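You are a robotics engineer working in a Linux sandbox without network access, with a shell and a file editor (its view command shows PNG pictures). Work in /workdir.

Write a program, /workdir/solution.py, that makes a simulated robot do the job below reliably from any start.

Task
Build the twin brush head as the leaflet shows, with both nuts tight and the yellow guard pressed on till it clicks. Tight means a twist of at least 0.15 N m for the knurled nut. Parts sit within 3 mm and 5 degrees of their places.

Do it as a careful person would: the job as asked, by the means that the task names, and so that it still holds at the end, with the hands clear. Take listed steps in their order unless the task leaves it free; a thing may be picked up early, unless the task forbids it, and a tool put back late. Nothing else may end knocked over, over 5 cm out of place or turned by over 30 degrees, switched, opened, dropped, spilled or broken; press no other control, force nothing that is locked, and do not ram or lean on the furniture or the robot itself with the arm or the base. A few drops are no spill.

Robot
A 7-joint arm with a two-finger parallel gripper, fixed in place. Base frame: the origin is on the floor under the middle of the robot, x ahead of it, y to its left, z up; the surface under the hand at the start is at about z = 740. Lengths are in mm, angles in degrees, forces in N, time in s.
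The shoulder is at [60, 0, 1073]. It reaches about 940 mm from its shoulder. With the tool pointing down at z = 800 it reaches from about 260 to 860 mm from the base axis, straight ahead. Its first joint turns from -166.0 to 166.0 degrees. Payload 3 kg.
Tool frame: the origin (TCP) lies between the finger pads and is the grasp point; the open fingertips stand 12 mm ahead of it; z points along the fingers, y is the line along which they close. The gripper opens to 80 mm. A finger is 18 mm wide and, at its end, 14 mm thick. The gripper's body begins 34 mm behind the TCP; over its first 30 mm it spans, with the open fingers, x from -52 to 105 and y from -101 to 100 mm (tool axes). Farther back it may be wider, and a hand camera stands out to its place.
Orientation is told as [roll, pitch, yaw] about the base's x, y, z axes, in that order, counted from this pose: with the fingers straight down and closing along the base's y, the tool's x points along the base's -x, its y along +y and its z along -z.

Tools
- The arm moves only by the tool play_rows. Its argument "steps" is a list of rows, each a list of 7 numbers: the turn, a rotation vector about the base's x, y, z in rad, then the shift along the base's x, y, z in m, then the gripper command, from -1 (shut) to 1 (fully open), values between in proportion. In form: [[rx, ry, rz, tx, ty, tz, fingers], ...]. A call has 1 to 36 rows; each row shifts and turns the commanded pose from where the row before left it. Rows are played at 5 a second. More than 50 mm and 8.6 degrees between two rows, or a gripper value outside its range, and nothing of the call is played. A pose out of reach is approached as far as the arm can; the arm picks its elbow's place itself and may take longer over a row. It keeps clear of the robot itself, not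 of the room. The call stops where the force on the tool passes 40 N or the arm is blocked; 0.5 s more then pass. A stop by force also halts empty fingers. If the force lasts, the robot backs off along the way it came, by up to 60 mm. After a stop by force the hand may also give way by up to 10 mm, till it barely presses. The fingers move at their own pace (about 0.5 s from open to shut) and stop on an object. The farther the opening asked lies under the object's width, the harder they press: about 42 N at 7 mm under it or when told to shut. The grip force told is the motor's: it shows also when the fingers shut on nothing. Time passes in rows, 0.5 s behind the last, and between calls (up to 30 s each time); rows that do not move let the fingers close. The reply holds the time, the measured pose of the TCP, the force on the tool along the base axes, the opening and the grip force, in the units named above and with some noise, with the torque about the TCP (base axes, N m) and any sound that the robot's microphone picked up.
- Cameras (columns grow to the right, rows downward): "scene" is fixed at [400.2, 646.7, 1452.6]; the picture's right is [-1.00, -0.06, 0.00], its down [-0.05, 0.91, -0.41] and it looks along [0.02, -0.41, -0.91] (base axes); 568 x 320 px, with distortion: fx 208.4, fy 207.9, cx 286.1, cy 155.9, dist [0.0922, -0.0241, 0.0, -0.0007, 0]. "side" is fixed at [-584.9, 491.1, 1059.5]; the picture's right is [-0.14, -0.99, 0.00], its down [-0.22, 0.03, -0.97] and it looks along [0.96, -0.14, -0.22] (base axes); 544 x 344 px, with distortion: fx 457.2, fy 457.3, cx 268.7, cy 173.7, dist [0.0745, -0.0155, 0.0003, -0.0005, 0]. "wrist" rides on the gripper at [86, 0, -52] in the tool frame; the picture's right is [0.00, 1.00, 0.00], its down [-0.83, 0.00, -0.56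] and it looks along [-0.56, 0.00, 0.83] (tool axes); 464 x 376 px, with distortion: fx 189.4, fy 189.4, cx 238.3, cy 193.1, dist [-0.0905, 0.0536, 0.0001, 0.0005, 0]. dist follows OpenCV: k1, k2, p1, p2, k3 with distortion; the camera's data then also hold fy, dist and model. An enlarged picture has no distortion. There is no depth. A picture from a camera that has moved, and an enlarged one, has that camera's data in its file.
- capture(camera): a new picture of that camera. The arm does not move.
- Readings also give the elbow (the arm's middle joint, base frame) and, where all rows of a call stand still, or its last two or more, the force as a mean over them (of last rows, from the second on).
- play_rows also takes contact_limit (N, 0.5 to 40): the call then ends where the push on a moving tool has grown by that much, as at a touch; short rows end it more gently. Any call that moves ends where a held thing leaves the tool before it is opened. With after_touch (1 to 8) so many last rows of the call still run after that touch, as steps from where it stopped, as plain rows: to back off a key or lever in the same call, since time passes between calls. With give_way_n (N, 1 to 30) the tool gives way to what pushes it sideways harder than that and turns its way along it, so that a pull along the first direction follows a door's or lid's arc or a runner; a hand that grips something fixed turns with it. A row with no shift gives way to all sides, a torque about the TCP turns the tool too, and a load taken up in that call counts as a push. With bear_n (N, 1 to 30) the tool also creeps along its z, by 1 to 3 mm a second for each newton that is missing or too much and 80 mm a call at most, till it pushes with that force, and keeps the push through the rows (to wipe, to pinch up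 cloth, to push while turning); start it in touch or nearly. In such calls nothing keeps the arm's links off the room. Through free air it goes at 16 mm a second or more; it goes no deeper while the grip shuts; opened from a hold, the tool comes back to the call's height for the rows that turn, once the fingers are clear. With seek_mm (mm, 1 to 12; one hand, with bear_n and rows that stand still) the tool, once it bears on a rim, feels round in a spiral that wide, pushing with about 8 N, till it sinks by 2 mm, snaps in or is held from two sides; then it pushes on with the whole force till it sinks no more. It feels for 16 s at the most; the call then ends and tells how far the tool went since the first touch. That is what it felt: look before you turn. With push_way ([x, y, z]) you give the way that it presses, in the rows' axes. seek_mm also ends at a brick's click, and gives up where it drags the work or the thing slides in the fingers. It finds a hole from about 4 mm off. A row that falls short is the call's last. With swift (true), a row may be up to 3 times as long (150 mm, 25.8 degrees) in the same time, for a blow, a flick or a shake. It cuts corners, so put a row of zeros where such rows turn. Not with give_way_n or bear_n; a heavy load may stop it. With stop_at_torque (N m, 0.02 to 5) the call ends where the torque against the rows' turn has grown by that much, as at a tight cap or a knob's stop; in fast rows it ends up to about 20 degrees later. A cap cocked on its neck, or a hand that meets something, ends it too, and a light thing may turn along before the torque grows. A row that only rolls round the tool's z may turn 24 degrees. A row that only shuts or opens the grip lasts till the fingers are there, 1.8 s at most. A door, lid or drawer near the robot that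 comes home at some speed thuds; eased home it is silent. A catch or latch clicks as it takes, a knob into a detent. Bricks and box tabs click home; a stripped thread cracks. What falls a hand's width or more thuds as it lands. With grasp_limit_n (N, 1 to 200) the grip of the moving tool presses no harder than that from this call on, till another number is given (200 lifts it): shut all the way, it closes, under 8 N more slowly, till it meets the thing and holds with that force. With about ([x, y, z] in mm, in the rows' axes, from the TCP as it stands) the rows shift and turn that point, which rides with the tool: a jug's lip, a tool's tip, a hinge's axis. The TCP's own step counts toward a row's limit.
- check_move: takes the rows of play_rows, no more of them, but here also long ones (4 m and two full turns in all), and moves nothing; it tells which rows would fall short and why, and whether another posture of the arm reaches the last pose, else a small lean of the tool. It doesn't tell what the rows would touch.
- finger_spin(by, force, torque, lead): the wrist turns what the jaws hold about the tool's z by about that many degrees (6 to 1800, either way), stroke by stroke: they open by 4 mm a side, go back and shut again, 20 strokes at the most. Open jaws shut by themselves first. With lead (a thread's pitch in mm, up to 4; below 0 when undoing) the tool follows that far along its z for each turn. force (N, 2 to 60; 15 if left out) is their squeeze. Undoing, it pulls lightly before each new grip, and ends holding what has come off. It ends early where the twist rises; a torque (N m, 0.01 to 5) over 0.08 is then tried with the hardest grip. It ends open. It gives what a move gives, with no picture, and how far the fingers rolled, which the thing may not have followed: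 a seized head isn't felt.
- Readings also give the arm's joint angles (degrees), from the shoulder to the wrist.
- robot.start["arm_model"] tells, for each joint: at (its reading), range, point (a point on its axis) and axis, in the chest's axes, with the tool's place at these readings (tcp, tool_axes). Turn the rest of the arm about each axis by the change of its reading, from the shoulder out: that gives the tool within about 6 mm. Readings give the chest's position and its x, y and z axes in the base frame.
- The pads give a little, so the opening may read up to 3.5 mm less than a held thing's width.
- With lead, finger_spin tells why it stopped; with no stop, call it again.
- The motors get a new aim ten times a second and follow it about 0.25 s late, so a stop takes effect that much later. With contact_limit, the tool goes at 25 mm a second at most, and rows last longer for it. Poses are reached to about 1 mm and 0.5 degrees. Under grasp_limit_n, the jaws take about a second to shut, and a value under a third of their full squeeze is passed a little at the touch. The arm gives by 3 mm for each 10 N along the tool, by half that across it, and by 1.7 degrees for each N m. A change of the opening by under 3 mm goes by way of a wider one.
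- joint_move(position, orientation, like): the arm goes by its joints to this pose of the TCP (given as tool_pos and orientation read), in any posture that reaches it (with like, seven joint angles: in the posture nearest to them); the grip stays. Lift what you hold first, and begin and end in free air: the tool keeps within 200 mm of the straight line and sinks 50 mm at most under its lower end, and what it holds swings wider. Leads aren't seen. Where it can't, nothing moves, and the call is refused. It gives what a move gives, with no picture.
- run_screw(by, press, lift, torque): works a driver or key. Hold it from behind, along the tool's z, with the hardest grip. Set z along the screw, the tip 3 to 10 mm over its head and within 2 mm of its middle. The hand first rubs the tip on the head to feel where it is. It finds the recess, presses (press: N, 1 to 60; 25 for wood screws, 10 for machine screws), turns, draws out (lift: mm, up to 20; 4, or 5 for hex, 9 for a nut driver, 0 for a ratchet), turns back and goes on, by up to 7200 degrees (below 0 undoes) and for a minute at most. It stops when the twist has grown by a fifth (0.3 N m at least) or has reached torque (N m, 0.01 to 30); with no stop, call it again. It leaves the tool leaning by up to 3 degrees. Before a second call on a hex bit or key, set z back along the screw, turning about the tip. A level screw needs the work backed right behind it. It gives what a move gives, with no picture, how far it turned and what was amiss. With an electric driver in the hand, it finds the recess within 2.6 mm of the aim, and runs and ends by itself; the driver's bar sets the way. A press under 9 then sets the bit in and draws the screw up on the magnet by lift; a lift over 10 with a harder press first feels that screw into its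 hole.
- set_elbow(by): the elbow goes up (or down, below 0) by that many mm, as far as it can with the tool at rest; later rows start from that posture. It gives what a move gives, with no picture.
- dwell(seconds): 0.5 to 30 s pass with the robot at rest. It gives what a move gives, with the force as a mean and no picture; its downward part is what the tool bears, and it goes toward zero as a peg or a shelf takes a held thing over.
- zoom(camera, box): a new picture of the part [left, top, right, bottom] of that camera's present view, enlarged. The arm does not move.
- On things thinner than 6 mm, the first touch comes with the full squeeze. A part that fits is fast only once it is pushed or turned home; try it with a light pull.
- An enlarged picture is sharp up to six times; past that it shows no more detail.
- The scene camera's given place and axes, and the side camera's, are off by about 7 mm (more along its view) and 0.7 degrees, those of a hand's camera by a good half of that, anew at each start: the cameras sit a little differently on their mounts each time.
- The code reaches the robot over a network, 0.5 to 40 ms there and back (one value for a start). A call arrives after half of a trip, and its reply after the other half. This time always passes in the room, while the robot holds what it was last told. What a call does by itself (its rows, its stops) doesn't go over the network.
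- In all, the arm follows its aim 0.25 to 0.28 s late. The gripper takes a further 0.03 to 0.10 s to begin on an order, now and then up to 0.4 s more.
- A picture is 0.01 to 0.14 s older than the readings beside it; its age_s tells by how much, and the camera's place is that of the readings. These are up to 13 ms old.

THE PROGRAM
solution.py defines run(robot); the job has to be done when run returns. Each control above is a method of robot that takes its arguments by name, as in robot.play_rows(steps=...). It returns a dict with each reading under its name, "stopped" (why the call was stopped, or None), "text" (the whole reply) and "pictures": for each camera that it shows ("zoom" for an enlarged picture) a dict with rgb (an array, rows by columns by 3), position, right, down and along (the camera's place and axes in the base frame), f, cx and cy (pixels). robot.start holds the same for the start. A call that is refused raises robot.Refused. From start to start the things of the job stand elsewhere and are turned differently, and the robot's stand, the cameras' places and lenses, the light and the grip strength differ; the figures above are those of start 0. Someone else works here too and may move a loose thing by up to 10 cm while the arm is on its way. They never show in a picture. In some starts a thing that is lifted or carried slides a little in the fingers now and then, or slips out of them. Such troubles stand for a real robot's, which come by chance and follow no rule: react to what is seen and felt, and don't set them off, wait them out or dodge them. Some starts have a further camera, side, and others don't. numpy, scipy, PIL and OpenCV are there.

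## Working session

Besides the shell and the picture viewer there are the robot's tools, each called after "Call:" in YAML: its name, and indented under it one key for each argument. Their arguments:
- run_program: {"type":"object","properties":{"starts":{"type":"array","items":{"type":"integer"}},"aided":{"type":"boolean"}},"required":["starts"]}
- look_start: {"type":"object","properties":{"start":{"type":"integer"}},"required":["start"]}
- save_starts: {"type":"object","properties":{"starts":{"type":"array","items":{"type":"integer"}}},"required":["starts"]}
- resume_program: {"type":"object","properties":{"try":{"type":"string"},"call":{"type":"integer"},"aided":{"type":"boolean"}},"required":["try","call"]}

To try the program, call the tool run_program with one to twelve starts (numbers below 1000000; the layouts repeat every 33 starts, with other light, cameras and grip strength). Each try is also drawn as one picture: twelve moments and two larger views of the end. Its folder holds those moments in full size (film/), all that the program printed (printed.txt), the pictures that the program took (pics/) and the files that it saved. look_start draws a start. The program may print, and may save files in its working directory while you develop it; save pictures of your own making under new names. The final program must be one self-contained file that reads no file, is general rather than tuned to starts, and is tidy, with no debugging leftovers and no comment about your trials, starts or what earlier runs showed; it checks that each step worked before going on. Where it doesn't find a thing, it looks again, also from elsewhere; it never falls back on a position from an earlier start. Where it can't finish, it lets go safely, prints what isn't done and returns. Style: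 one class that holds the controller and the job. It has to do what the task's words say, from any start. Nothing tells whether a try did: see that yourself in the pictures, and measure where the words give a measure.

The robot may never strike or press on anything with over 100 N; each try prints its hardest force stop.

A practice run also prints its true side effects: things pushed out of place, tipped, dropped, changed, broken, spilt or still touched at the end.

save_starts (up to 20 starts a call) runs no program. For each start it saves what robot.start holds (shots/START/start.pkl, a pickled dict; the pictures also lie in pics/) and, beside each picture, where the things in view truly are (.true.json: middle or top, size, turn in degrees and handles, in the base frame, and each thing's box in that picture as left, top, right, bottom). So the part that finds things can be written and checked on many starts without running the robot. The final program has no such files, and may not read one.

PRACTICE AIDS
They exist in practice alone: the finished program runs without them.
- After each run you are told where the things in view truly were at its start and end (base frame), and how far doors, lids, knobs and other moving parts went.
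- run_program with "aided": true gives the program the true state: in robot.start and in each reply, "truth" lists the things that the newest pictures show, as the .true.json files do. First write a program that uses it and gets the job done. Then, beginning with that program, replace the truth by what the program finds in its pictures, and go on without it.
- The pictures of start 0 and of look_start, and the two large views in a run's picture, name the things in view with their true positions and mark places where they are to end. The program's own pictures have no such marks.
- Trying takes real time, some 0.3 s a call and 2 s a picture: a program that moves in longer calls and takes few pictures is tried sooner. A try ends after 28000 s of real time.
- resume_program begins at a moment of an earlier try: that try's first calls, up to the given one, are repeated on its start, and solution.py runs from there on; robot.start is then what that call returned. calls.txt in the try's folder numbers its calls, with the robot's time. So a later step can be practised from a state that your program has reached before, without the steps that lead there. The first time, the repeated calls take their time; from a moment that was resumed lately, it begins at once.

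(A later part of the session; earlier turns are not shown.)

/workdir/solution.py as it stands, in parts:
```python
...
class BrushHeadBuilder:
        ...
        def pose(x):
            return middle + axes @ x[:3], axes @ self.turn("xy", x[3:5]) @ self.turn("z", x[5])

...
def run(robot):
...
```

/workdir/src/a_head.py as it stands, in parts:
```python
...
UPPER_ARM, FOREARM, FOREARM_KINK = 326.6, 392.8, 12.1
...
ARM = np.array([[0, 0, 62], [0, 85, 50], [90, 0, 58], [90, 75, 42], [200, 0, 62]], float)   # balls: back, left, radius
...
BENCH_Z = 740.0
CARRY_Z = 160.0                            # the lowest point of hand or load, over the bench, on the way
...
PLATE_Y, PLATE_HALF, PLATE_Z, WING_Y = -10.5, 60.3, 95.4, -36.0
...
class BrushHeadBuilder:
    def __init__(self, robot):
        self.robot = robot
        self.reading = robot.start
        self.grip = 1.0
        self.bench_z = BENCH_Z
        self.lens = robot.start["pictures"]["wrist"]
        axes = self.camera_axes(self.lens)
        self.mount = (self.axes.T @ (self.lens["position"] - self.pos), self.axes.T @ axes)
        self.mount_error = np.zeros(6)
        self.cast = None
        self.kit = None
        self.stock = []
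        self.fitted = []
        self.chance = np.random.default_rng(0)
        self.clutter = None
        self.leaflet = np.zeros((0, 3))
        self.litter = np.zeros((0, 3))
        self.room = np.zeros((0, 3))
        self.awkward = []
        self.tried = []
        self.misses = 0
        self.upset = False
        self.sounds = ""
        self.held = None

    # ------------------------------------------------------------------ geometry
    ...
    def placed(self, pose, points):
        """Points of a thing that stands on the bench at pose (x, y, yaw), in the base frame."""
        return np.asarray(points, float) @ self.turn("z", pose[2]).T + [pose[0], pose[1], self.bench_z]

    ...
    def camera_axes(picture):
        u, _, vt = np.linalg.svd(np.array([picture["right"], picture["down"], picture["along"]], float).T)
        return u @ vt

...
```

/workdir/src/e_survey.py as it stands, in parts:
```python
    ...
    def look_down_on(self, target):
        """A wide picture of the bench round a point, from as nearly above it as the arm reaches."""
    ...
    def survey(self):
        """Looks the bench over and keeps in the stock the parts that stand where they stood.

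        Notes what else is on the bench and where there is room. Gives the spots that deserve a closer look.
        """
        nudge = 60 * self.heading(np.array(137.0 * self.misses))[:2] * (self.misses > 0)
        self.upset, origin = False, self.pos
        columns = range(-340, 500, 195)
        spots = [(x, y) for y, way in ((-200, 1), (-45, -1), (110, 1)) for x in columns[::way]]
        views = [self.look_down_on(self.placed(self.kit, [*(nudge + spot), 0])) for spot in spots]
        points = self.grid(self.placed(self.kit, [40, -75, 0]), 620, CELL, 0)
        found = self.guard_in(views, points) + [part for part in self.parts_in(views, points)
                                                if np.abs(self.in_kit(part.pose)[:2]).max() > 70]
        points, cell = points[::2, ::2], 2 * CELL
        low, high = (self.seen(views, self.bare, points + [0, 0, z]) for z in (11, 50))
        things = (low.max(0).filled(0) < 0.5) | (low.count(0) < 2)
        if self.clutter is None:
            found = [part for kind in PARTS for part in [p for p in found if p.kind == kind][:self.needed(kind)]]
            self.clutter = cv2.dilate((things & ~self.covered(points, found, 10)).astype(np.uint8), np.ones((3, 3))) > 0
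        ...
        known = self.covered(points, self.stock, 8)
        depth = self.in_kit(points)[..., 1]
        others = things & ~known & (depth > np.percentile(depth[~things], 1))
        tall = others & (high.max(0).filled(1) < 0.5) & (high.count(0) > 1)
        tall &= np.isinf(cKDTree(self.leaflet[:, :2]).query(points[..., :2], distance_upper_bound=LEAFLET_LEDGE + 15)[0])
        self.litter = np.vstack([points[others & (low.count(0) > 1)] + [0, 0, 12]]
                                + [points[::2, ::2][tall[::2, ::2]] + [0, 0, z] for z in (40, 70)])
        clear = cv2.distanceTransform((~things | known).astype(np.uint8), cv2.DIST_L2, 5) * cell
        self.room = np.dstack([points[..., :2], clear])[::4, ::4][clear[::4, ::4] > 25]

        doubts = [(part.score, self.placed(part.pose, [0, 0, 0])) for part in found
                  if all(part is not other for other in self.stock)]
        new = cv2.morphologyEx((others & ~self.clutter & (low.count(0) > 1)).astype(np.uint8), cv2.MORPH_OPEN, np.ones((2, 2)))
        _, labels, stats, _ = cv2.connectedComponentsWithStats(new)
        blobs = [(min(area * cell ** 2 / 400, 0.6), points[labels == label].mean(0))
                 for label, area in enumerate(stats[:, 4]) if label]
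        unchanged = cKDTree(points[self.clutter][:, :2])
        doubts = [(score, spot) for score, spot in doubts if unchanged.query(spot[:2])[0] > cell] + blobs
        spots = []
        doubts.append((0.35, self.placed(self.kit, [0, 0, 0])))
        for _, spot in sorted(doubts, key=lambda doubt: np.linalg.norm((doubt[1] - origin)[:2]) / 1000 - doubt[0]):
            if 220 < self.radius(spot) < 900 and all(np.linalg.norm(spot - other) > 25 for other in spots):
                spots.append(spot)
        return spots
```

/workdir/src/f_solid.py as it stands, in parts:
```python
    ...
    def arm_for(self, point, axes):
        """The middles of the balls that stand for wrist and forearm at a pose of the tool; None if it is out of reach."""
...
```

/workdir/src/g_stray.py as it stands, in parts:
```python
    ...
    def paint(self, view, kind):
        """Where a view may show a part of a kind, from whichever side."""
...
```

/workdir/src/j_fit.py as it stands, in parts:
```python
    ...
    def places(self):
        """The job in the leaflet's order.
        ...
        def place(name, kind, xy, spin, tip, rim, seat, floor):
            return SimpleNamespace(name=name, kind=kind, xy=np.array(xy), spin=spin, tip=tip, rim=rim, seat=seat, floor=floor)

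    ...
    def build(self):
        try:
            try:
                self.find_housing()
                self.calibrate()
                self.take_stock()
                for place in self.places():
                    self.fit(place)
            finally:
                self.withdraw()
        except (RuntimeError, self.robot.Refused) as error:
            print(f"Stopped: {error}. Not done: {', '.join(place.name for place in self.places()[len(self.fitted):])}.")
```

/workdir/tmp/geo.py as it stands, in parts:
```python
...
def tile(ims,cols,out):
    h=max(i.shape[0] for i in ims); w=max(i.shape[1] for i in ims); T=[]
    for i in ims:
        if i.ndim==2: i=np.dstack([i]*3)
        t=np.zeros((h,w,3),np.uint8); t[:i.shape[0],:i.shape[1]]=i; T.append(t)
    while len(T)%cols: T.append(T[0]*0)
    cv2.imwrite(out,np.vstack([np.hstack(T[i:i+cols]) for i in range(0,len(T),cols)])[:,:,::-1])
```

```bash
cd /workdir; for s in 2 9; do echo start $s; grep -E "TRUTH|resists|spin " runs/028_start$s/dev.txt | cut -c1-900; done
```

```text
start 2
   spin 850.0 None z 152.25 J [75.4, 21.7, -13.0, 118.2, 8.9, 40.9, 51.8]
   resists False
   spin 850.0 None z 143.75 J [71.0, 22.4, -8.2, 118.2, 4.8, 40.1, 23.3]
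   resists False
   spin 470.0 the twist at the wrist rose to the torque asked for z 144.65 J [61.8, 21.9, 1.2, 118.7, -0.6, 39.1, -2.3]
   resists True
TRUTH the left nut steel wire w [24.7, -0.1, 63.6] yaw -45.0 tilt 0 | spacer colla [-24.8, -0.0, 91.6] yaw -45.0 tilt 0 | steel wire w [-24.8, -0.0, 49.6] yaw -105.0 tilt 0 | spacer colla [-24.8, -0.0, 63.6] yaw -45.0 tilt 0 | brass wire w [-24.1, -0.7, 77.6] yaw -165.0 tilt 0 | spacer colla [24.7, -0.1, 105.6] yaw -105.0 tilt 0 | brass wire w [24.7, -0.1, 91.6] yaw 15.0 tilt 0 | spacer colla [-24.1, -0.7, 119.6] yaw 75.0 tilt 0 | red nylon wh [24.7, -0.1, 119.6] yaw 135.0 tilt 0 | spacer colla [24.7, -0.1, 77.6] yaw 75.0 tilt 0 | red nylon wh [-24.1, -0.7, 105.6] yaw -165.0 tilt 0 | spacer colla [24.7, -0.1, 49.6] yaw -165.0 tilt 0 | knurled nut [-24.1, -0.7, 137.6] yaw -121.0 tilt 0
   spin 850.0 None z 152.85 J [67.9, 19.5, -9.9, 121.3, 6.3, 39.4, 49.8]
   resists False
   spin 850.0 None z 141.95 J [67.8, 20.7, -9.6, 121.4, 5.3, 38.1, 23.3]
   resists False
   spin 623.0 the twist at the wrist rose to the torque asked for z 145.25 J [58.3, 20.0, -0.1, 121.5, 0.1, 38.4, -25.0]
   resists True
TRUTH the right nut steel wire w [24.7, -0.1, 63.6] yaw -45.0 tilt 0 | spacer colla [-24.8, -0.0, 91.6] yaw -45.0 tilt 0 | steel wire w [-24.8, -0.0, 49.6] yaw -105.0 tilt 0 | spacer colla [-24.8, -0.0, 63.6] yaw -45.0 tilt 0 | brass wire w [-24.1, -0.7, 77.6] yaw -165.0 tilt 0 | spacer colla [24.7, -0.1, 105.6] yaw -105.0 tilt 0 | brass wire w [24.7, -0.1, 91.6] yaw 15.0 tilt 0 | spacer colla [-24.1, -0.7, 119.6] yaw 75.0 tilt 0 | red nylon wh [24.7, -0.1, 119.6] yaw 135.0 tilt 0 | spacer colla [24.7, -0.1, 77.6] yaw 75.0 tilt 0 | red nylon wh [-23.4, -0.0, 105.6] yaw -165.0 tilt 0 | spacer colla [24.7, -0.1, 49.6] yaw -165.0 tilt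 0 | knurled nut [-24.1, -0.7, 137.6] yaw -121.0 tilt 0 | knurled nut [24.7, -0.1, 137.6] yaw 97.0 tilt 0
TRUTH the left roller steel wire w [24.7, -0.1, 63.6] yaw -45.0 tilt 0 | spacer colla [-24.8, -0.0, 91.6] yaw -45.0 tilt 0 | steel wire w [-24.8, -0.0, 49.6] yaw -105.0 tilt 0 | spacer colla [-24.8, -0.0, 63.6] yaw -45.0 tilt 0 | brass wire w [-24.1, -0.7, 77.6] yaw -165.0 tilt 0 | spacer colla [24.7, -0.1, 105.6] yaw -105.0 tilt 0 | brass wire w [24.7, -0.1, 91.6] yaw 15.0 tilt 0 | spacer colla [-24.1, -0.7, 119.6] yaw 75.0 tilt 0 | red nylon wh [24.7, -0.1, 119.6] yaw 135.0 tilt 0 | spacer colla [24.7, -0.1, 77.6] yaw 75.0 tilt 0 | red nylon wh [-23.4, -0.0, 105.6] yaw -165.0 tilt 0 | spacer colla [24.7, -0.1, 49.6] yaw -165.0 tilt 0 | guide roller [-17.1, -51.7, 59.6] yaw -94.0 tilt 0 | knurled nut [-24.1, -0.7, 137.6] yaw -121.0 tilt 0 | knurled nut [24.7, -0.1, 137.6] yaw 97.0 tilt 0
TRUTH the right roller steel wire w [24.7, -0.1, 63.6] yaw -45.0 tilt 0 | spacer colla [-24.8, -0.0, 91.6] yaw -45.0 tilt 0 | steel wire w [-24.8, -0.0, 49.6] yaw -105.0 tilt 0 | spacer colla [-24.8, -0.0, 63.6] yaw -45.0 tilt 0 | brass wire w [-24.1, -0.7, 77.6] yaw -165.0 tilt 0 | spacer colla [24.7, -0.1, 105.6] yaw -105.0 tilt 0 | brass wire w [24.7, -0.1, 91.6] yaw 15.0 tilt 0 | spacer colla [-24.1, -0.7, 119.6] yaw 75.0 tilt 0 | red nylon wh [24.7, -0.1, 119.6] yaw 135.0 tilt 0 | spacer colla [24.7, -0.1, 77.6] yaw 75.0 tilt 0 | red nylon wh [-23.4, -0.0, 105.6] yaw -165.0 tilt 0 | spacer colla [24.7, -0.1, 49.6] yaw -165.0 tilt 0 | guide roller [-17.1, -51.7, 59.6] yaw -94.0 tilt 0 | guide roller [17.6, -52.4, 59.6] yaw -120.0 tilt 0 | knurled nut [-24.1, -0.7, 137.6] yaw -121.0 tilt 0 | knurled nut [24.7, -0.1, 137.6] yaw 97.0 tilt 0
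TRUTH the guard steel wire w [24.7, -0.1, 63.6] yaw -45.0 tilt 0 | spacer colla [-24.8, -0.0, 91.6] yaw -45.0 tilt 0 | steel wire w [-24.8, -0.0, 49.6] yaw -105.0 tilt 0 | spacer colla [-24.8, -0.0, 63.6] yaw -45.0 tilt 0 | brass wire w [-24.1, -0.7, 77.6] yaw -165.0 tilt 0 | spacer colla [24.7, -0.1, 105.6] yaw -105.0 tilt 0 | brass wire w [24.7, -0.1, 91.6] yaw 15.0 tilt 0 | spacer colla [-24.1, -0.7, 119.6] yaw 75.0 tilt 0 | red nylon wh [25.4, -0.8, 119.6] yaw 135.0 tilt 0 | spacer colla [24.7, -0.1, 77.6] yaw 75.0 tilt 0 | red nylon wh [-23.4, -0.0, 105.6] yaw -165.0 tilt 0 | spacer colla [24.7, -0.1, 49.6] yaw -165.0 tilt 0 | guide roller [-17.1, -51.7, 59.6] yaw -94.0 tilt 0 | guide roller [17.6, -52.4, 59.6] yaw -120.0 tilt 0 | knurled nut [-24.1, -0.7, 137.6] yaw -121.0 tilt 0 | knurled nut [24.7, -0.1, 137.6] yaw 97.0 tilt 0
TRUTH end-80 steel wire w [24.7, -0.1, 63.6] yaw -45.0 tilt 0 | spacer colla [-24.8, -0.0, 91.6] yaw -45.0 tilt 0 | steel wire w [-24.8, -0.0, 49.6] yaw -105.0 tilt 0 | spacer colla [-24.8, -0.0, 63.6] yaw -45.0 tilt 0 | brass wire w [-24.1, -0.7, 77.6] yaw -165.0 tilt 0 | spacer colla [24.7, -0.1, 105.6] yaw -105.0 tilt 0 | brass wire w [24.7, -0.1, 91.6] yaw 15.0 tilt 0 | spacer colla [-24.1, -0.7, 119.6] yaw 75.0 tilt 0 | red nylon wh [25.4, -0.8, 119.6] yaw 135.0 tilt 0 | spacer colla [24.7, -0.1, 77.6] yaw 75.0 tilt 0 | red nylon wh [-23.4, -0.0, 105.6] yaw -165.0 tilt 0 | spacer colla [24.7, -0.1, 49.6] yaw -165.0 tilt 0 | guide roller [-17.1, -51.7, 59.6] yaw -94.0 tilt 0 | guide roller [17.6, -52.4, 59.6] yaw -120.0 tilt 0 | knurled nut [-24.1, -0.7, 137.6] yaw -121.0 tilt 0 | knurled nut [24.7, -0.1, 137.6] yaw 97.0 tilt 0
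TRUTH end10 steel wire w [24.7, -0.1, 63.6] yaw -45.0 tilt 0 | spacer colla [-24.8, -0.0, 91.6] yaw -45.0 tilt 0 | steel wire w [-24.8, -0.0, 49.6] yaw -105.0 tilt 0 | spacer colla [-24.8, -0.0, 63.6] yaw -45.0 tilt 0 | brass wire w [-24.1, -0.7, 77.6] yaw -165.0 tilt 0 | spacer colla [24.7, -0.1, 105.6] yaw -105.0 tilt 0 | brass wire w [24.7, -0.1, 91.6] yaw 15.0 tilt 0 | spacer colla [-24.1, -0.7, 119.6] yaw 75.0 tilt 0 | red nylon wh [25.4, -0.8, 119.6] yaw 135.0 tilt 0 | spacer colla [24.7, -0.1, 77.6] yaw 75.0 tilt 0 | red nylon wh [-23.4, -0.0, 105.6] yaw -165.0 tilt 0 | spacer colla [24.7, -0.1, 49.6] yaw -165.0 tilt 0 | guide roller [-17.1, -51.7, 59.6] yaw -94.0 tilt 0 | guide roller [17.6, -52.4, 59.6] yaw -120.0 tilt 0 | knurled nut [-24.1, -0.7, 137.6] yaw -121.0 tilt 0 | knurled nut [24.7, -0.1, 137.6] yaw 97.0 tilt 0
TRUTH end100 steel wire w [24.7, -0.1, 63.6] yaw -45.0 tilt 0 | spacer colla [-24.8, -0.0, 91.6] yaw -45.0 tilt 0 | steel wire w [-24.8, -0.0, 49.6] yaw -105.0 tilt 0 | spacer colla [-24.8, -0.0, 63.6] yaw -45.0 tilt 0 | brass wire w [-24.1, -0.7, 77.6] yaw -165.0 tilt 0 | spacer colla [24.7, -0.1, 105.6] yaw -105.0 tilt 0 | brass wire w [24.7, -0.1, 91.6] yaw 15.0 tilt 0 | spacer colla [-24.1, -0.7, 119.6] yaw 75.0 tilt 0 | red nylon wh [25.4, -0.8, 119.6] yaw 135.0 tilt 0 | spacer colla [24.7, -0.1, 77.6] yaw 75.0 tilt 0 | red nylon wh [-23.4, -0.0, 105.6] yaw -165.0 tilt 0 | spacer colla [24.7, -0.1, 49.6] yaw -165.0 tilt 0 | guide roller [-17.1, -51.7, 59.6] yaw -94.0 tilt 0 | guide roller [17.6, -52.4, 59.6] yaw -120.0 tilt 0 | knurled nut [-24.1, -0.7, 137.6] yaw -121.0 tilt 0 | knurled nut [24.7, -0.1, 137.6] yaw 97.0 tilt 0
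TRUTH end185 steel wire w [24.7, -0.1, 63.6] yaw -45.0 tilt 0 | spacer colla [-24.8, -0.0, 91.6] yaw -45.0 tilt 0 | steel wire w [-24.8, -0.0, 49.6] yaw -105.0 tilt 0 | spacer colla [-24.8, -0.0, 63.6] yaw -45.0 tilt 0 | brass wire w [-24.1, -0.7, 77.6] yaw -165.0 tilt 0 | spacer colla [24.7, -0.1, 105.6] yaw -105.0 tilt 0 | brass wire w [24.7, -0.1, 91.6] yaw 15.0 tilt 0 | spacer colla [-24.1, -0.7, 119.6] yaw 75.0 tilt 0 | red nylon wh [25.4, -0.8, 119.6] yaw 135.0 tilt 0 | spacer colla [24.7, -0.1, 77.6] yaw 75.0 tilt 0 | red nylon wh [-23.4, -0.0, 105.6] yaw -165.0 tilt 0 | spacer colla [24.7, -0.1, 49.6] yaw -165.0 tilt 0 | guide roller [-17.1, -51.7, 59.6] yaw -94.0 tilt 0 | guide roller [17.6, -52.4, 59.6] yaw -120.0 tilt 0 | knurled nut [-24.1, -0.7, 137.6] yaw -121.0 tilt 0 | knurled nut [24.7, -0.1, 137.6] yaw 97.0 tilt 0
start 9
   spin 850.0 None z 152.09 J [32.6, 10.9, 16.0, 134.9, -8.4, 34.5, 50.0]
   resists False
   spin 850.0 None z 142.49 J [29.6, 12.5, 18.4, 134.7, -6.6, 33.7, 32.0]
   resists False
   spin 456.0 the twist at the wrist rose to the torque asked for z 145.49 J [24.1, 12.7, 23.9, 134.4, -9.2, 34.6, -11.0]
   resists True
TRUTH the left nut steel wire w [-23.9, -0.0, 49.5] yaw -105.0 tilt 0 | spacer colla [-23.9, -0.0, 63.5] yaw 135.0 tilt 0 | steel wire w [25.6, -0.1, 63.5] yaw 129.0 tilt 0 | spacer colla [25.6, -0.1, 105.5] yaw -105.0 tilt 0 | brass wire w [24.9, 0.6, 91.5] yaw 75.0 tilt 0 | spacer colla [-23.9, -0.0, 91.5] yaw -165.0 tilt 0 | brass wire w [-23.9, -0.0, 77.5] yaw 75.0 tilt 0 | spacer colla [-23.9, -0.0, 119.5] yaw -105.0 tilt 0 | red nylon wh [24.9, -0.8, 119.5] yaw 75.0 tilt 0 | spacer colla [24.9, -0.8, 49.5] yaw 135.0 tilt 0 | red nylon wh [-23.9, -0.0, 105.5] yaw 135.0 tilt 0 | spacer colla [25.6, -0.1, 77.5] yaw 136.0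 tilt 0 | knurled nut [-23.9, -0.0, 137.5] yaw -167.0 tilt 0
   spin 850.0 None z 150.99 J [28.1, 11.0, 15.0, 134.8, -8.2, 34.8, 44.5]
   resists False
   spin 850.0 None z 144.59 J [26.1, 11.8, 16.6, 135.4, -6.6, 32.7, 28.7]
   resists False
   spin 774.0 the twist at the wrist rose to the torque asked for z 145.39 J [14.2, 12.9, 28.1, 134.8, -10.5, 34.1, -58.4]
   resists True
TRUTH the right nut steel wire w [-23.9, -0.0, 49.5] yaw -105.0 tilt 0 | spacer colla [-23.9, -0.0, 63.5] yaw 134.0 tilt 0 | steel wire w [25.6, -0.1, 63.5] yaw 129.0 tilt 0 | spacer colla [25.6, -0.1, 105.5] yaw -105.0 tilt 0 | brass wire w [24.9, 0.6, 91.5] yaw 75.0 tilt 0 | spacer colla [-23.9, -0.0, 91.5] yaw -165.0 tilt 0 | brass wire w [-23.9, -0.0, 77.5] yaw 75.0 tilt 0 | spacer colla [-23.9, -0.0, 119.5] yaw -105.0 tilt 0 | red nylon wh [25.6, -0.1, 119.5] yaw 75.0 tilt 0 | spacer colla [25.6, -0.1, 49.5] yaw 135.0 tilt 0 | red nylon wh [-23.9, -0.0, 105.5] yaw 135.0 tilt 0 | spacer colla [25.6, -0.1, 77.5] yaw 135.0 tilt 0 | knurled nut [25.6, -0.1, 137.5] yaw -127.0 tilt 0 | knurled nut [-23.9, -0.0, 137.5] yaw -167.0 tilt 0
TRUTH the left roller steel wire w [-23.9, -0.0, 49.5] yaw -105.0 tilt 0 | spacer colla [-23.9, -0.0, 63.5] yaw 134.0 tilt 0 | steel wire w [25.6, -0.1, 63.5] yaw 129.0 tilt 0 | spacer colla [25.6, -0.1, 105.5] yaw -105.0 tilt 0 | brass wire w [24.9, 0.6, 91.5] yaw 75.0 tilt 0 | spacer colla [-23.9, -0.0, 91.5] yaw -165.0 tilt 0 | brass wire w [-23.9, -0.0, 77.5] yaw 75.0 tilt 0 | spacer colla [-23.9, -0.0, 119.5] yaw -105.0 tilt 0 | red nylon wh [25.6, -0.1, 119.5] yaw 75.0 tilt 0 | spacer colla [25.6, -0.1, 49.5] yaw 135.0 tilt 0 | red nylon wh [-23.9, -0.0, 105.5] yaw 135.0 tilt 0 | spacer colla [25.6, -0.1, 77.5] yaw 135.0 tilt 0 | guide roller [-16.9, -52.4, 59.5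] yaw -164.0 tilt 0 | knurled nut [25.6, -0.1, 137.5] yaw -127.0 tilt 0 | knurled nut [-23.9, -0.0, 137.5] yaw -167.0 tilt 0
TRUTH the right roller steel wire w [-23.9, -0.0, 49.5] yaw -105.0 tilt 0 | spacer colla [-23.9, -0.0, 63.5] yaw 134.0 tilt 0 | steel wire w [25.6, -0.1, 63.5] yaw 129.0 tilt 0 | spacer colla [25.6, -0.1, 105.5] yaw -105.0 tilt 0 | brass wire w [24.9, 0.6, 91.5] yaw 75.0 tilt 0 | spacer colla [-23.9, -0.0, 91.5] yaw -165.0 tilt 0 | brass wire w [-23.9, -0.0, 77.5] yaw 75.0 tilt 0 | spacer colla [-23.9, -0.0, 119.5] yaw -105.0 tilt 0 | red nylon wh [25.6, -0.1, 119.5] yaw 75.0 tilt 0 | spacer colla [25.6, -0.1, 49.5] yaw 135.0 tilt 0 | red nylon wh [-23.9, -0.0, 105.5] yaw 135.0 tilt 0 | spacer colla [25.6, -0.1, 77.5] yaw 135.0 tilt 0 | guide roller [17.7, -51.7, 59.5] yaw 30.0 tilt 0 | guide roller [-16.9, -52.4, 59.5] yaw -164.0 tilt 0 | knurled nut [25.6, -0.1, 137.5] yaw -127.0 tilt 0 | knurled nut [-23.9, -0.0, 137.5] yaw -167.0 tilt 0
TRUTH the guard steel wire w [-23.9, -0.0, 49.5] yaw -105.0 tilt 0 | spacer colla [-23.9, -0.0, 63.5] yaw 134.0 tilt 0 | steel wire w [25.6, -0.1, 63.5] yaw 129.0 tilt 0 | spacer colla [25.6, -0.1, 105.5] yaw -105.0 tilt 0 | brass wire w [24.9, 0.6, 91.5] yaw 75.0 tilt 0 | spacer colla [-23.9, -0.0, 91.5] yaw -165.0 tilt 0 | brass wire w [-23.9, -0.0, 77.5] yaw 75.0 tilt 0 | spacer colla [-23.9, -0.0, 119.5] yaw -105.0 tilt 0 | red nylon wh [25.6, -0.1, 119.5] yaw 75.0 tilt 0 | spacer colla [25.6, -0.1, 49.5] yaw 135.0 tilt 0 | red nylon wh [-23.9, -0.0, 105.5] yaw 135.0 tilt 0 | spacer colla [25.6, -0.1, 77.5] yaw 135.0 tilt 0 | guide roller [17.7, -51.7, 59.5] yaw 30.0 tilt 0 | guide roller [-16.9, -52.4, 59.5] yaw -164.0 tilt 0 | knurled nut [25.6, -0.1, 137.5] yaw -127.0 tilt 0 | knurled nut [-23.9, -0.0, 137.5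] yaw -167.0 tilt 0
TRUTH end-80 steel wire w [-23.9, -0.0, 49.5] yaw -105.0 tilt 0 | spacer colla [-23.9, -0.0, 63.5] yaw 134.0 tilt 0 | steel wire w [25.6, -0.1, 63.5] yaw 129.0 tilt 0 | spacer colla [25.6, -0.1, 105.5] yaw -105.0 tilt 0 | brass wire w [24.9, 0.6, 91.5] yaw 75.0 tilt 0 | spacer colla [-23.9, -0.0, 91.5] yaw -165.0 tilt 0 | brass wire w [-23.9, -0.0, 77.5] yaw 75.0 tilt 0 | spacer colla [-23.9, -0.0, 119.5] yaw -105.0 tilt 0 | red nylon wh [25.6, -0.1, 119.5] yaw 75.0 tilt 0 | spacer colla [25.6, -0.1, 49.5] yaw 135.0 tilt 0 | red nylon wh [-23.9, -0.0, 105.5] yaw 135.0 tilt 0 | spacer colla [25.6, -0.1, 77.5] yaw 135.0 tilt 0 | guide roller [17.7, -51.7, 59.5] yaw 30.0 tilt 0 | guide roller [-16.9, -52.4, 59.5] yaw -164.0 tilt 0 | knurled nut [25.6, -0.1, 137.5] yaw -127.0 tilt 0 | knurled nut [-23.9, -0.0, 137.5] yaw -167.0 tilt 0
TRUTH end10 steel wire w [-23.9, -0.0, 49.5] yaw -105.0 tilt 0 | spacer colla [-23.9, -0.0, 63.5] yaw 134.0 tilt 0 | steel wire w [25.6, -0.1, 63.5] yaw 129.0 tilt 0 | spacer colla [25.6, -0.1, 105.5] yaw -105.0 tilt 0 | brass wire w [24.9, 0.6, 91.5] yaw 75.0 tilt 0 | spacer colla [-23.9, -0.0, 91.5] yaw -165.0 tilt 0 | brass wire w [-23.9, -0.0, 77.5] yaw 75.0 tilt 0 | spacer colla [-23.9, -0.0, 119.5] yaw -105.0 tilt 0 | red nylon wh [25.6, -0.1, 119.5] yaw 75.0 tilt 0 | spacer colla [25.6, -0.1, 49.5] yaw 135.0 tilt 0 | red nylon wh [-23.9, -0.0, 105.5] yaw 135.0 tilt 0 | spacer colla [25.6, -0.1, 77.5] yaw 135.0 tilt 0 | guide roller [17.7, -51.7, 59.5] yaw 30.0 tilt 0 | guide roller [-16.9, -52.4, 59.5] yaw -164.0 tilt 0 | knurled nut [25.6, -0.1, 137.5] yaw -127.0 tilt 0 | knurled nut [-23.9, -0.0, 137.5] yaw -167.0 tilt 0
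TRUTH end100 steel wire w [-23.9, -0.0, 49.5] yaw -105.0 tilt 0 | spacer colla [-23.9, -0.0, 63.5] yaw 134.0 tilt 0 | steel wire w [25.6, -0.1, 63.5] yaw 129.0 tilt 0 | spacer colla [25.6, -0.1, 105.5] yaw -105.0 tilt 0 | brass wire w [24.9, 0.6, 91.5] yaw 75.0 tilt 0 | spacer colla [-23.9, -0.0, 91.5] yaw -165.0 tilt 0 | brass wire w [-23.9, -0.0, 77.5] yaw 75.0 tilt 0 | spacer colla [-23.9, -0.0, 119.5] yaw -105.0 tilt 0 | red nylon wh [25.6, -0.1, 119.5] yaw 75.0 tilt 0 | spacer colla [25.6, -0.1, 49.5] yaw 135.0 tilt 0 | red nylon wh [-23.9, -0.0, 105.5] yaw 135.0 tilt 0 | spacer colla [25.6, -0.1, 77.5] yaw 135.0 tilt 0 | guide roller [17.7, -51.7, 59.5] yaw 30.0 tilt 0 | guide roller [-16.9, -52.4, 59.5] yaw -164.0 tilt 0 | knurled nut [25.6, -0.1, 137.5] yaw -127.0 tilt 0 | knurled nut [-23.9, -0.0, 137.5] yaw -167.0 tilt 0
TRUTH end185 steel wire w [-23.9, -0.0, 49.5] yaw -105.0 tilt 0 | spacer colla [-23.9, -0.0, 63.5] yaw 134.0 tilt 0 | steel wire w [25.6, -0.1, 63.5] yaw 129.0 tilt 0 | spacer colla [25.6, -0.1, 105.5] yaw -105.0 tilt 0 | brass wire w [24.9, 0.6, 91.5] yaw 75.0 tilt 0 | spacer colla [-23.9, -0.0, 91.5] yaw -165.0 tilt 0 | brass wire w [-23.9, -0.0, 77.5] yaw 75.0 tilt 0 | spacer colla [-23.9, -0.0, 119.5] yaw -105.0 tilt 0 | red nylon wh [25.6, -0.1, 119.5] yaw 75.0 tilt 0 | spacer colla [25.6, -0.1, 49.5] yaw 135.0 tilt 0 | red nylon wh [-23.9, -0.0, 105.5] yaw 135.0 tilt 0 | spacer colla [25.6, -0.1, 77.5] yaw 135.0 tilt 0 | guide roller [17.7, -51.7, 59.5] yaw 30.0 tilt 0 | guide roller [-16.9, -52.4, 59.5] yaw -164.0 tilt 0 | knurled nut [25.6, -0.1, 137.5] yaw -127.0 tilt 0 | knurled nut [-23.9, -0.0, 137.5] yaw -167.0 tilt 0
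```

```bash
cd /workdir; grep -v TRUTH runs/028_start9/dev.txt | sed -n 1,60p | cut -c1-230; grep -l "truly" -r runs/025_start0 runs/028_start9 --include=*.txt --include=*.json
```

```text
cal [416.9, 368.1, 315.1] 740.51 [-1.4, -3.1, -4.9, 0.1, 0.2, 0.4] 0.74
survey#8 gu0.89 st0.99 st0.98 br0.84 br0.81 re0.97 re0.94 ro0.92 ro0.87 nu0.92 nu0.89 co0.99 co0.99 co0.99 co0.98 co0.97 co0.88 missing [] spots ['[0.0, 0.0]'] 1
== the steel wheel of layer 1 on the left
grasp steel wheel [210.3, 408.8, 0.0] r 436 turn 35 along 0.0 t 89.0
  fit#24 steel wheel bench q0.85/1.00 d [0.9, -0.5, 0.1] rot [0.0, 0.0, -10.1] gap 73.0
  fit#25 steel wheel hand q0.79/1.00 d [0.0, -0.1, -0.2] rot [-0.0, 0.0, -9.9] gap 56.2
  release t 110.8 kit [-25.0, -0.2, 108.5] o [0.0, -0.6, 145.4] F [-0.2, -0.7, -1.3] gap 56.2 40.0 
   foot 93.67 elbow J3 -4.0
  fit#26 steel wheel seat q0.77/0.54 d [-0.6, -0.1, -0.1] rot [0.0, -0.0, -0.1] gap 64.6
== the collar of layer 1 on the right
grasp collar [352.3, 278.8, 0.0] r 404 turn 40 along 0.0 t 117.5
  fit#28 collar bench q0.98/1.00 d [1.1, 1.4, 0.1] rot [-0.0, -0.1, 11.1] gap 39.7
  fit#29 collar hand q0.81/1.00 d [-0.2, -0.2, -0.1] rot [-0.1, 0.0, 12.2] gap 22.7
  release t 137.5 kit [25.7, 0.2, 109.1] o [0.2, 0.2, 122.9] F [-1.5, -0.1, -0.1] gap 22.5 40.0 
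   foot 93.73 elbow J3 -12.7
  fit#30 collar seat q0.65/0.56 d [-0.4, -0.1, 0.0] rot [0.0, 0.0, -0.9] gap 31.4
== the collar of layer 2 on the left
grasp collar [322.3, 446.8, 0.0] r 518 turn -100 along 0.0 t 143.2
  fit#32 collar bench q1.00/1.00 d [0.3, 0.4, 0.0] rot [-0.0, -0.0, 27.3] gap 39.2
  fit#33 collar hand q0.92/1.00 d [1.2, 0.1, 0.2] rot [-0.0, -0.3, 26.6] gap 22.3
  release t 167.6 kit [-24.3, 0.1, 109.6] o [-0.2, 0.4, 108.4] F [0.1, 0.3, -0.7] gap 22.3 40.1 
   foot 93.94 elbow J3 -11.7
  fit#34 collar seat q0.73/0.54 d [-0.0, -0.1, 0.0] rot [0.0, 0.0, -1.2] gap 31.5
== the steel wheel of layer 2 on the right
grasp steel wheel [68.3, 438.8, 0.0] r 439 turn 45 along 0.0 t 173.5
  fit#36 steel wheel bench q0.92/1.00 d [1.0, -0.5, 0.0] rot [0.0, 0.0, -19.0] gap 73.4
  fit#37 steel wheel hand q0.83/1.00 d [-0.5, -0.5, 0.7] rot [-0.4, 0.1, -18.7] gap 57.1
  release t 195.1 kit [24.1, -0.6, 109.7] o [0.0, 0.2, 153.9] F [2.5, -0.6, -2.0] gap 57.1 40.0 
   foot 94.32 elbow J3 -14.9
  fit#38 steel wheel seat q0.60/0.56 d [-0.3, -0.2, -0.0] rot [0.0, -0.0, -5.3] gap 64.8
== the brass wheel of layer 3 on the left
grasp brass wheel [354.3, 632.8, 0.0] r 698 turn 45 along 0.0 t 201.5
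  fit#40 brass wheel bench q1.00/1.00 d [1.3, 0.4, 0.0] rot [0.0, -0.0, -16.5] gap 73.2
  fit#41 brass wheel hand q0.94/1.00 d [-0.2, -0.3, 0.4] rot [0.3, -0.0, -16.5] gap 57.1
  release t 222.1 kit [-25.0, -0.5, 109.3] o [0.1, 0.1, 151.5] F [0.5, 0.5, -0.1] gap 57.1 39.9 
   foot 94.27 elbow J3 -12.8
  fit#42 brass wheel seat q0.77/0.54 d [-0.6, -0.2, -0.0] rot [0.0, -0.0, -0.3] gap 65.0
== the collar of layer 3 on the right
grasp collar [504.3, 222.8, 0.0] r 497 turn -35 along 0.0 t 229.4
  fit#44 collar bench q0.98/1.00 d [1.4, -0.4, -0.0] rot [0.0, 0.0, 9.6] gap 39.8
  fit#45 collar hand q0.96/1.00 d [0.9, 0.1, 0.1] rot [0.2, 0.0, 9.9] gap 22.7
  release t 251.5 kit [24.0, 0.0, 110.1] o [-0.1, -0.4, 125.1] F [0.4, -1.4, -0.4] gap 22.6 40.4 
   foot 93.01 elbow J3 -16.1
  fit#46 collar seat q0.67/0.60 d [-0.2, 0.1, 0.1] rot [0.0, 0.0, -0.2] gap 31.5
== the collar of layer 4 on the left
grasp collar [608.3, 312.8, 0.0] r 631 turn -65 along 0.0 t 257.9
  squared -45.2 -13.0
  fit#48 collar bench q0.98/1.00 d [0.4, 0.8, 0.1] rot [-0.0, -0.0, 6.7] gap 39.7
  fit#49 collar hand q0.90/1.00 d [0.7, -0.3, 0.1] rot [-0.2, -0.2, 7.3] gap 22.8
  release t 285.6 kit [-24.0, -0.3, 109.3] o [0.3, 0.6, 127.6] F [2.6, 0.8, 1.6] gap 22.8 40.5 
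   foot 94.53 elbow J3 11.6
  fit#50 collar seat q0.81/0.46 d [-0.2, 0.1, 0.0] rot [0.0, -0.0, -25.6] gap 31.6
== the brass wheel of layer 4 on the right
grasp brass wheel [142.3, 548.8, 0.0] r 555 turn 45 along 0.0 t 291.0
  fit#52 brass wheel bench q1.00/0.83 d [-0.7, -0.2, -0.1] rot [-0.0, 0.1, -27.4] gap 72.8
  fit#53 brass wheel hand q0.98/0.98 d [0.2, -0.4, 0.6] rot [0.7, 0.2, -27.7] gap 56.5
  release t 311.9 kit [25.3, -0.2, 109.0] o [-0.7, 0.3, 162.7] F [-0.7, 0.1, -1.0] gap 56.5 39.9 
   foot 94.16 elbow J3 15.0
  fit#54 brass wheel seat q0.79/0.58 d [-0.4, 0.2, 0.0] rot [0.0, 0.0, -0.1] gap 64.4
== the red wheel of layer 5 on the left
```

```bash
cd /workdir; cat > tmp/seatrot.py <<'EOF'
import re,glob,numpy as np
for f in sorted(glob.glob('runs/02[0-8]_start*/dev.txt')):
    out=[]
    for l in open(f):
        m=re.search(r'fit#\d+ (steel wheel|brass wheel|red wheel|collar) seat q\S+ d \[.*?\] rot \[(.*?)\]',l)
        if m:
            r=float(m.group(2).split(',')[2]); out.append(f'{m.group(1)[0]}{r:+.1f}')
    print(f[5:-8],' '.join(out))
EOF
python3 tmp/seatrot.py
```

```text
020_start11 s-0.1 c+2.3 c-0.7 s+0.3 b-0.0 c-22.4 c+14.7 b-0.2 r-0.1 c+0.2 c-0.8 r+0.2
020_start12 s+0.3 c+0.0 c+0.8 s+0.1 b-12.9 b+3.0 b+0.4 c+1.9 c+0.5 b+0.3 r+0.1 c-0.8 c-0.2 r-0.1
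020_start2 s+0.1 c-1.7 c+12.3 c+9.5 c-0.6 s-0.0 b-0.1 c-0.4 c+0.7 b+0.1 r+0.2 c+0.1 c+0.5 r-0.1
020_start3 s-0.4 c-0.4 c-0.2 s-0.3 b+0.1 c+0.1 c-1.9 b-0.5 r-0.2 c+0.7 c-1.5 r+0.1
020_start4 s-27.1 s+32.5 s-0.3 c+0.1 c+1.4 s+1.7 b-1.8 c-0.4 c+0.5 b+0.0 r+0.1 c-0.2 c-0.3 r+0.4
020_start5 s+0.2 c+17.8 c+17.7 c-1.5 c+1.0 s+0.0 b-0.3 c+18.8 c+17.0 c+1.3 c+0.7 b-0.1 r+0.4 c+1.1 c-0.6 r-0.6
020_start6 s-0.5 c-0.6 c-0.7 s+32.1 s-28.3 s-0.5 b+0.0 c+1.2 c+1.4 b+0.0 r-0.2 c+24.6 c+0.3 r+0.3
020_start8 s+0.1 c-0.1 c+1.5 s-0.7 b+0.1 c-1.3 c+0.2 b-0.1 r+6.3 r-7.3 r-0.0 c+15.3 c+0.9 r-0.3
021_start11 
021_start8 
022_start11 
022_start4 
023_start13 s-0.3 c-0.9 c+2.7 s-0.2 b-0.2 c-2.1 c-0.5 b-0.5 r+0.6 c+18.4 c-0.2 r-0.3
023_start14 s-0.0 c+0.3 c+0.1 s+0.3 b+0.0 c-1.7 c+1.0 b+0.1 r-0.0 c-1.2 c+0.0 r+0.2
023_start15 s+0.0 c+2.0 c-0.1 s-0.1 b+0.6 c-18.7 c-0.7 b-0.4 r-0.4 c+2.1 c-0.1 r+0.1
023_start16 s-0.0 c+0.1 c-1.0 s-0.4 b+0.1 c-2.7 c+5.6 b+0.9 r+0.4 c+0.2 c+0.9 r-0.2
023_start17 s-0.8 c+0.2 c+1.0 s-0.0 b-0.1 c+1.3 c+1.7 b+0.3 r+0.5 c+1.3 c-0.7 r+1.3 r+0.1
023_start18 s+0.0 c+0.2 c+2.2 s+0.1 b-0.3 c+1.2 c+1.7 b-0.4 r-0.1 c+0.7 c+0.2 r-0.2
023_start19 s-0.2 c+0.1 c+0.2 s-0.2 b-0.0 c-1.0 c+0.8 b+0.1 r-0.2 c-0.1 c-1.2 r-0.1
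023_start9 s+0.7 c+0.6 c+0.7 s+0.3 b+0.2 c-0.5 c+25.3 b+0.3 r-0.8 c+0.7 c-0.9 r-0.2
024_start13 
024_start15 
025_start0 s-0.0 c+0.6 c-1.1 s+1.0 b+0.2 c-1.5 c+3.1 b+0.6 r+0.4 c-0.6 c-0.4 r-0.1
025_start12 s-0.5 c-0.6 c+0.3 s-1.1 b-0.3 c+0.9 c+0.3 b-0.6 r+0.1 c-0.0 c+1.5 r-0.0
025_start15 s-0.0 c+0.2 c-1.0 s+0.7 b-0.1 c+31.0 c-2.3 b-0.2 r+0.1 c-0.0 c-1.1 r+0.3
025_start17 s+0.6 c-0.1 c-0.3 s-0.4 b-0.2 c+1.6 c+0.4 b-24.0 b-29.5 b-0.1 r-0.5 c+2.9 c-0.5 r-0.0
025_start18 s-0.5 c+1.5 c-0.6 s-0.1 b-0.4 c+1.0 c-0.5 b-0.4 r+0.3 c-1.4 c-7.9 r-0.1
025_start19 s-0.1 c-0.4 c+1.3 s-0.4 b+0.0 c-0.2 c+0.2 b-0.1 r-0.0 c-3.6 c+0.3 r-0.7
025_start5 s+0.5 c-1.7 c-0.8 s-0.7 b+0.1 c+0.7 c-1.6 b-0.9 r-0.6 c+0.7 c+0.0 r+0.1
025_start6 s-0.5 c-2.8 c+0.6 s-0.2 b-0.2 c-1.1 c+1.4 b-0.1 r-0.4 c+28.0 c+12.1 c+4.0 c-0.3 r+0.8
028_start2 s+0.3 c-1.1 c+0.3 s-0.0 b-0.1 c+0.0 c+0.5 b-0.0 r+0.0 c-1.7 c+0.3 r+0.2
028_start9 s-0.1 c-0.9 c-1.2 s-5.3 b-0.3 c-0.2 c-25.6 b-0.1 r+0.3 c+3.7 c-0.3 r-0.3
```

```bash
cd /workdir; cp -r src tmp/src_025; cat tmp/sub.py; cat > tmp/edit_final.py <<'EOF'
import sys; sys.path.insert(0,'tmp')
def sub(f,a,b):
    s=open(f).read(); assert s.count(a)==1,(f,a,s.count(a)); open(f,'w').write(s.replace(a,b))
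sub('src/a_head.py','''        self.reading = robot.start
        self.grip = 1.0
        self.bench_z = BENCH_Z
        self.lens = robot.start["pictures"]["wrist"]
        axes = self.camera_axes(self.lens)
        self.mount = (self.axes.T @ (self.lens["position"] - self.pos), self.axes.T @ axes)
        self.mount_error = np.zeros(6)
        self.cast = None
        self.kit = None
        self.stock = []
        self.fitted = []
        self.chance = np.random.default_rng(0)
        self.clutter = None
        self.leaflet = np.zeros((0, 3))
        self.litter = np.zeros((0, 3))
        self.room = np.zeros((0, 3))
        self.awkward = []
        self.tried = []
        self.misses = 0
        self.upset = False
        self.sounds = ""
        self.held = None
''','''        self.reading = robot.start
        self.grip = 1.0
        self.sounds = ""
        self.chance = np.random.default_rng(0)
        self.lens = robot.start["pictures"]["wrist"]
        self.mount = (self.axes.T @ (self.lens["position"] - self.pos), self.axes.T @ self.camera_axes(self.lens))
        self.mount_error = np.zeros(6)
        self.cast = None                    # the colour cast of the hand's camera
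        self.bench_z = BENCH_Z
        self.kit = None                     # the kit frame's x, y and yaw
        self.stock = []                     # the parts that stand ready on the bench
        self.held = None                    # the part in the hand, in the tool frame
        self.fitted = []                    # the places that are filled
        self.clutter = None                 # a map of what is on the bench and is no part of the job
        self.leaflet = np.zeros((0, 3))     # points on the leaflet
        self.litter = np.zeros((0, 3))      # points on whatever else is in the way
        self.room = np.zeros((0, 3))        # free spots: x, y and clear radius
        self.awkward = []                   # spots at which the upright hand could not take a part
        self.tried = []                     # grips already used on parts that lay anyhow
        self.misses = 0                     # searches in a row that left a part missing
        self.upset = False                  # whether a part has gone astray since the last survey
''')
sub('src/e_survey.py','''        columns = range(-340, 500, 195)
        spots = [(x, y) for y, way in ((-200, 1), (-45, -1), (110, 1)) for x in columns[::way]]
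        views = [self.look_down_on(self.placed(self.kit, [*(nudge + spot), 0])) for spot in spots]
''','''        columns = range(-340, 500, 195)
        targets = [(x, y) for y, way in ((-200, 1), (-45, -1), (110, 1)) for x in columns[::way]]
        views = [self.look_down_on(self.placed(self.kit, [*(nudge + target), 0])) for target in targets]
''')
sub('src/e_survey.py','''        self.room = np.dstack([points[..., :2], clear])[::4, ::4][clear[::4, ::4] > 25]

        doubts = [(part.score, self.placed(part.pose, [0, 0, 0])) for part in found
                  if all(part is not other for other in self.stock)]
        new = cv2.morphologyEx((others & ~self.clutter & (low.count(0) > 1)).astype(np.uint8), cv2.MORPH_OPEN, np.ones((2, 2)))
        _, labels, stats, _ = cv2.connectedComponentsWithStats(new)
        blobs = [(min(area * cell ** 2 / 400, 0.6), points[labels == label].mean(0))
                 for label, area in enumerate(stats[:, 4]) if label]
        unchanged = cKDTree(points[self.clutter][:, :2])
        doubts = [(score, spot) for score, spot in doubts if unchanged.query(spot[:2])[0] > cell] + blobs
        spots = []
        doubts.append((0.35, self.placed(self.kit, [0, 0, 0])))
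        for _, spot in sorted(''','''        self.room = np.dstack([points[..., :2], clear])[::4, ::4][clear[::4, ::4] > 25]
        return self.doubtful_spots(found, points, cell, others & ~self.clutter & (low.count(0) > 1), origin)

    def doubtful_spots(self, found, points, cell, new, origin):
        """Where a missing part may be: at finds that are not in the stock, at what is new in the map, on the housing."""
        unchanged = cKDTree(points[self.clutter][:, :2])
        doubts = [(part.score, self.placed(part.pose, [0, 0, 0])) for part in found
                  if all(part is not other for other in self.stock) and unchanged.query(part.pose[:2])[0] > cell]
        new = cv2.morphologyEx(new.astype(np.uint8), cv2.MORPH_OPEN, np.ones((2, 2)))
        _, labels, stats, _ = cv2.connectedComponentsWithStats(new)
        doubts += [(min(area * cell ** 2 / 400, 0.6), points[labels == label].mean(0))
                   for label, area in enumerate(stats[:, 4]) if label]
        doubts.append((0.35, self.placed(self.kit, [0, 0, 0])))
        spots = []
        for _, spot in sorted(''')
sub('src/j_fit.py','''        except (RuntimeError, self.robot.Refused) as error:
            print(f"Stopped: {error}. Not done: {', '.join(place.name for place in self.places()[len(self.fitted):])}.")
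''','''        except (RuntimeError, ValueError, IndexError, self.robot.Refused) as error:
            left = ", ".join(place.name for place in self.places()[len(self.fitted):])
            print(f"Stopped: {error}. Not done: {left or 'lifting the hand clear'}.")
''')
EOF
python3 tmp/edit_final.py
cat > mkfinal.sh <<'EOF'
cd /workdir; { cat src/[a-y]_*.py; printf '\n\ndef run(robot):\n    BrushHeadBuilder(robot).build()\n'; } > solution.py; python3 -m py_compile solution.py
EOF
bash mkfinal.sh; python3 tmp/chk.py; wc -l solution.py; awk 'length>126{print FILENAME":"FNR": "length": "$0}' src/[a-y]_*.py; tail -22 solution.py
```

```text
def sub(f,a,b,c=1):
    f='src/'+f; s=open(f).read(); assert s.count(a)==c,(f,a,s.count(a)); open(f,'w').write(s.replace(a,b))
undefined set()
unused {'build', '__init__'}
undef names set()
unused globals set()
1466 solution.py
src/a_head.py:234: 134:             self.reading = self.robot.joint_move(position=self.pos.tolist(), orientation=list(self.reading["orientation"]), like=like)
src/f_solid.py:41: 131:             bend = np.arccos(min((span ** 2 + FOREARM ** 2 - UPPER_ARM ** 2) / (2 * span * FOREARM), 1)) + np.radians(FOREARM_KINK)
src/g_stray.py:26: 129:                 rims.append((np.vstack([line, line * [1, -1, 1]]), np.tile(up, (count, 1)), np.tile([1.0, 0, 0], (count, 2, 1))))
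src/g_stray.py:35: 134:         paths = [[(side * PLATE_HALF, *yz) for yz in ((PLATE_Y, 0), (WING_Y, 0), (WING_Y, PLATE_Z), (PLATE_Y, PLATE_Z), (PLATE_Y, 0))]
src/g_stray.py:39: 140:         lines = [np.linspace(a, b, int(np.linalg.norm(np.subtract(a, b)) / 12) + 3)[1:-1] for path in paths for a, b in zip(path, path[1:])]
src/g_stray.py:101: 127:         judges = {blur: [self.judge(view, kind, blur * (1 + (kind == "guard"))) for view in views] for blur in (2.5, 1.0, 0.4)}
src/g_stray.py:121: 127:         shown = np.sort(self.seen(views, lambda view: self.paint(view, kind), voxels.reshape(len(voxels), -1, 3)).filled(0), 0)
src/g_stray.py:136: 129:                 turns = Rotation.from_euler("xyz", [(*resting, yaw) for yaw in np.arange(0, 360, 0.3)], degrees=True).as_matrix()
src/g_stray.py:140: 133:             fits += [refine(best.middle[None], (best.axes @ self.turn("y", angle))[None], coarse + fine) for angle in (90, 180, 270)]
src/h_pick.py:39: 133:         pads = np.array([[x, side * (opening / 2 + y), 10] for x in range(-12, 13, 4) for y in range(-2, 19, 4) for side in (-1, 1)])
src/h_pick.py:53: 127:                              + 0.3 * self.ramp(self.clearance(yellow, point, axes, opening), 10, 0) + (axes[2, 1] / 0.15) ** 2)
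src/i_rescue.py:46: 139:                 if arm is None or self.arm_for(point + [0, 0, CARRY_Z], axes) is None or np.min(arm[:, 2] - ARM[:, 2]) < self.bench_z + 20:
src/i_rescue.py:90: 134:         return ([(stray.middle + share * (size.height / 2 - 4) * up, line, size.width, 0.0) for line in lines for share in (-1, 0, 1)]
src/i_rescue.py:110: 134:                         tried = sum(np.linalg.norm(point - old[0]) < 10 and np.linalg.norm(axes - old[1]) < 0.3 for old in self.tried)
src/i_rescue.py:166: 133:                 self.litter = self.litter[np.linalg.norm((self.litter - stray.middle)[:, :2], axis=1) > self.extent(stray.kind) + 14]
src/j_fit.py:17: 127:                 + [place(f"the {side} nut", "nut", xy, 180, STUD_Z, STUD_Z, STACK_Z, 145) for xy, side in zip(SPINDLES, sides)]
src/j_fit.py:56: 127:                     self.follow([self.over_place(place, depth)], step=1.5 if place.kind == "guard" else 5, contact_limit=limit)
            self.rise()
            self.set_down()
        self.held = None
        self.rise(100)

    def build(self):
        try:
            try:
                self.find_housing()
                self.calibrate()
                self.take_stock()
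                for place in self.places():
                    self.fit(place)
            finally:
                self.withdraw()
        except (RuntimeError, ValueError, IndexError, self.robot.Refused) as error:
            left = ", ".join(place.name for place in self.places()[len(self.fitted):])
            print(f"Stopped: {error}. Not done: {left or 'lifting the hand clear'}.")


def run(robot):
    BrushHeadBuilder(robot).build()
```

```bash
cd /workdir; cp solution.py tmp/before_wrap.py; cat > tmp/wrap.py <<'EOF'
import sys; sys.path.insert(0,'tmp')
from sub import sub
def br(f,a,b,ind):
    sub(f,a+' '+b,a+'\n'+' '*ind+b)
br('a_head.py','orientation=list(self.reading["orientation"]),','like=like)',49)
sub('f_solid.py','bend = np.arccos(min((span ** 2 + FOREARM ** 2 - UPPER_ARM ** 2) / (2 * span * FOREARM), 1)) + np.radians(FOREARM_KINK)',
 'bend = (np.arccos(min((span ** 2 + FOREARM ** 2 - UPPER_ARM ** 2) / (2 * span * FOREARM), 1))\n                    + np.radians(FOREARM_KINK))')
br('g_stray.py','np.tile(up, (count, 1)),','np.tile([1.0, 0, 0], (count, 2, 1))))',29)
br('g_stray.py','paths = [[(side * PLATE_HALF, *yz)','for yz in',18)
br('g_stray.py','/ 12) + 3)[1:-1]','for path in paths',17)
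br('g_stray.py','for view in views]','for blur in (2.5, 1.0, 0.4)}',18)
br('g_stray.py','lambda view: self.paint(view, kind),','voxels.reshape(len(voxels), -1, 3))',34)
br('g_stray.py','for yaw in np.arange(0, 360, 0.3)],','degrees=True)',44)
br('g_stray.py','[None], coarse + fine)','for angle in (90, 180, 270)]',21)
br('h_pick.py','pads = np.array([[x, side * (opening / 2 + y), 10]','for x in range',25)
br('h_pick.py','axes, opening), 10, 0)','+ (axes[2, 1] / 0.15) ** 2)',29)
sub('i_rescue.py','if arm is None or self.arm_for(point + [0, 0, CARRY_Z], axes) is None or np.min(arm[:, 2] - ARM[:, 2]) < self.bench_z + 20:',
 'if (arm is None or self.arm_for(point + [0, 0, CARRY_Z], axes) is None\n                        or np.min(arm[:, 2] - ARM[:, 2]) < self.bench_z + 20):')
br('i_rescue.py','line, size.width, 0.0)','for line in lines',17)
br('i_rescue.py','np.linalg.norm(axes - old[1]) < 0.3','for old in self.tried)',36)
br('i_rescue.py','self.litter[np.linalg.norm((self.litter - stray.middle)[:, :2], axis=1)','> self.extent',42)
br('j_fit.py','STACK_Z, 145)','for xy, side',19)
br('j_fit.py','step=1.5 if place.kind == "guard" else 5,','contact_limit=limit)',32)
EOF
python3 tmp/wrap.py && bash mkfinal.sh && python3 - <<'EOF'
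import ast
a=ast.dump(ast.parse(open('/workdir/tmp/before_wrap.py').read())); b=ast.dump(ast.parse(open('/workdir/solution.py').read()))
print('same program:',a==b)
EOF
awk 'length>126' solution.py | wc -l; grep -n -i -E "open\(|pickle|truth|import os|debug|start [0-9]|trial" solution.py; grep -n "print(" solution.py; md5sum solution.py; cp solution.py tmp/final_a.py
```

```text
same program: True
0
1479:            print(f"Stopped: {error}. Not done: {left or 'lifting the hand clear'}.")
7c807709570104fb7ad7e697abbc7891  solution.py
```

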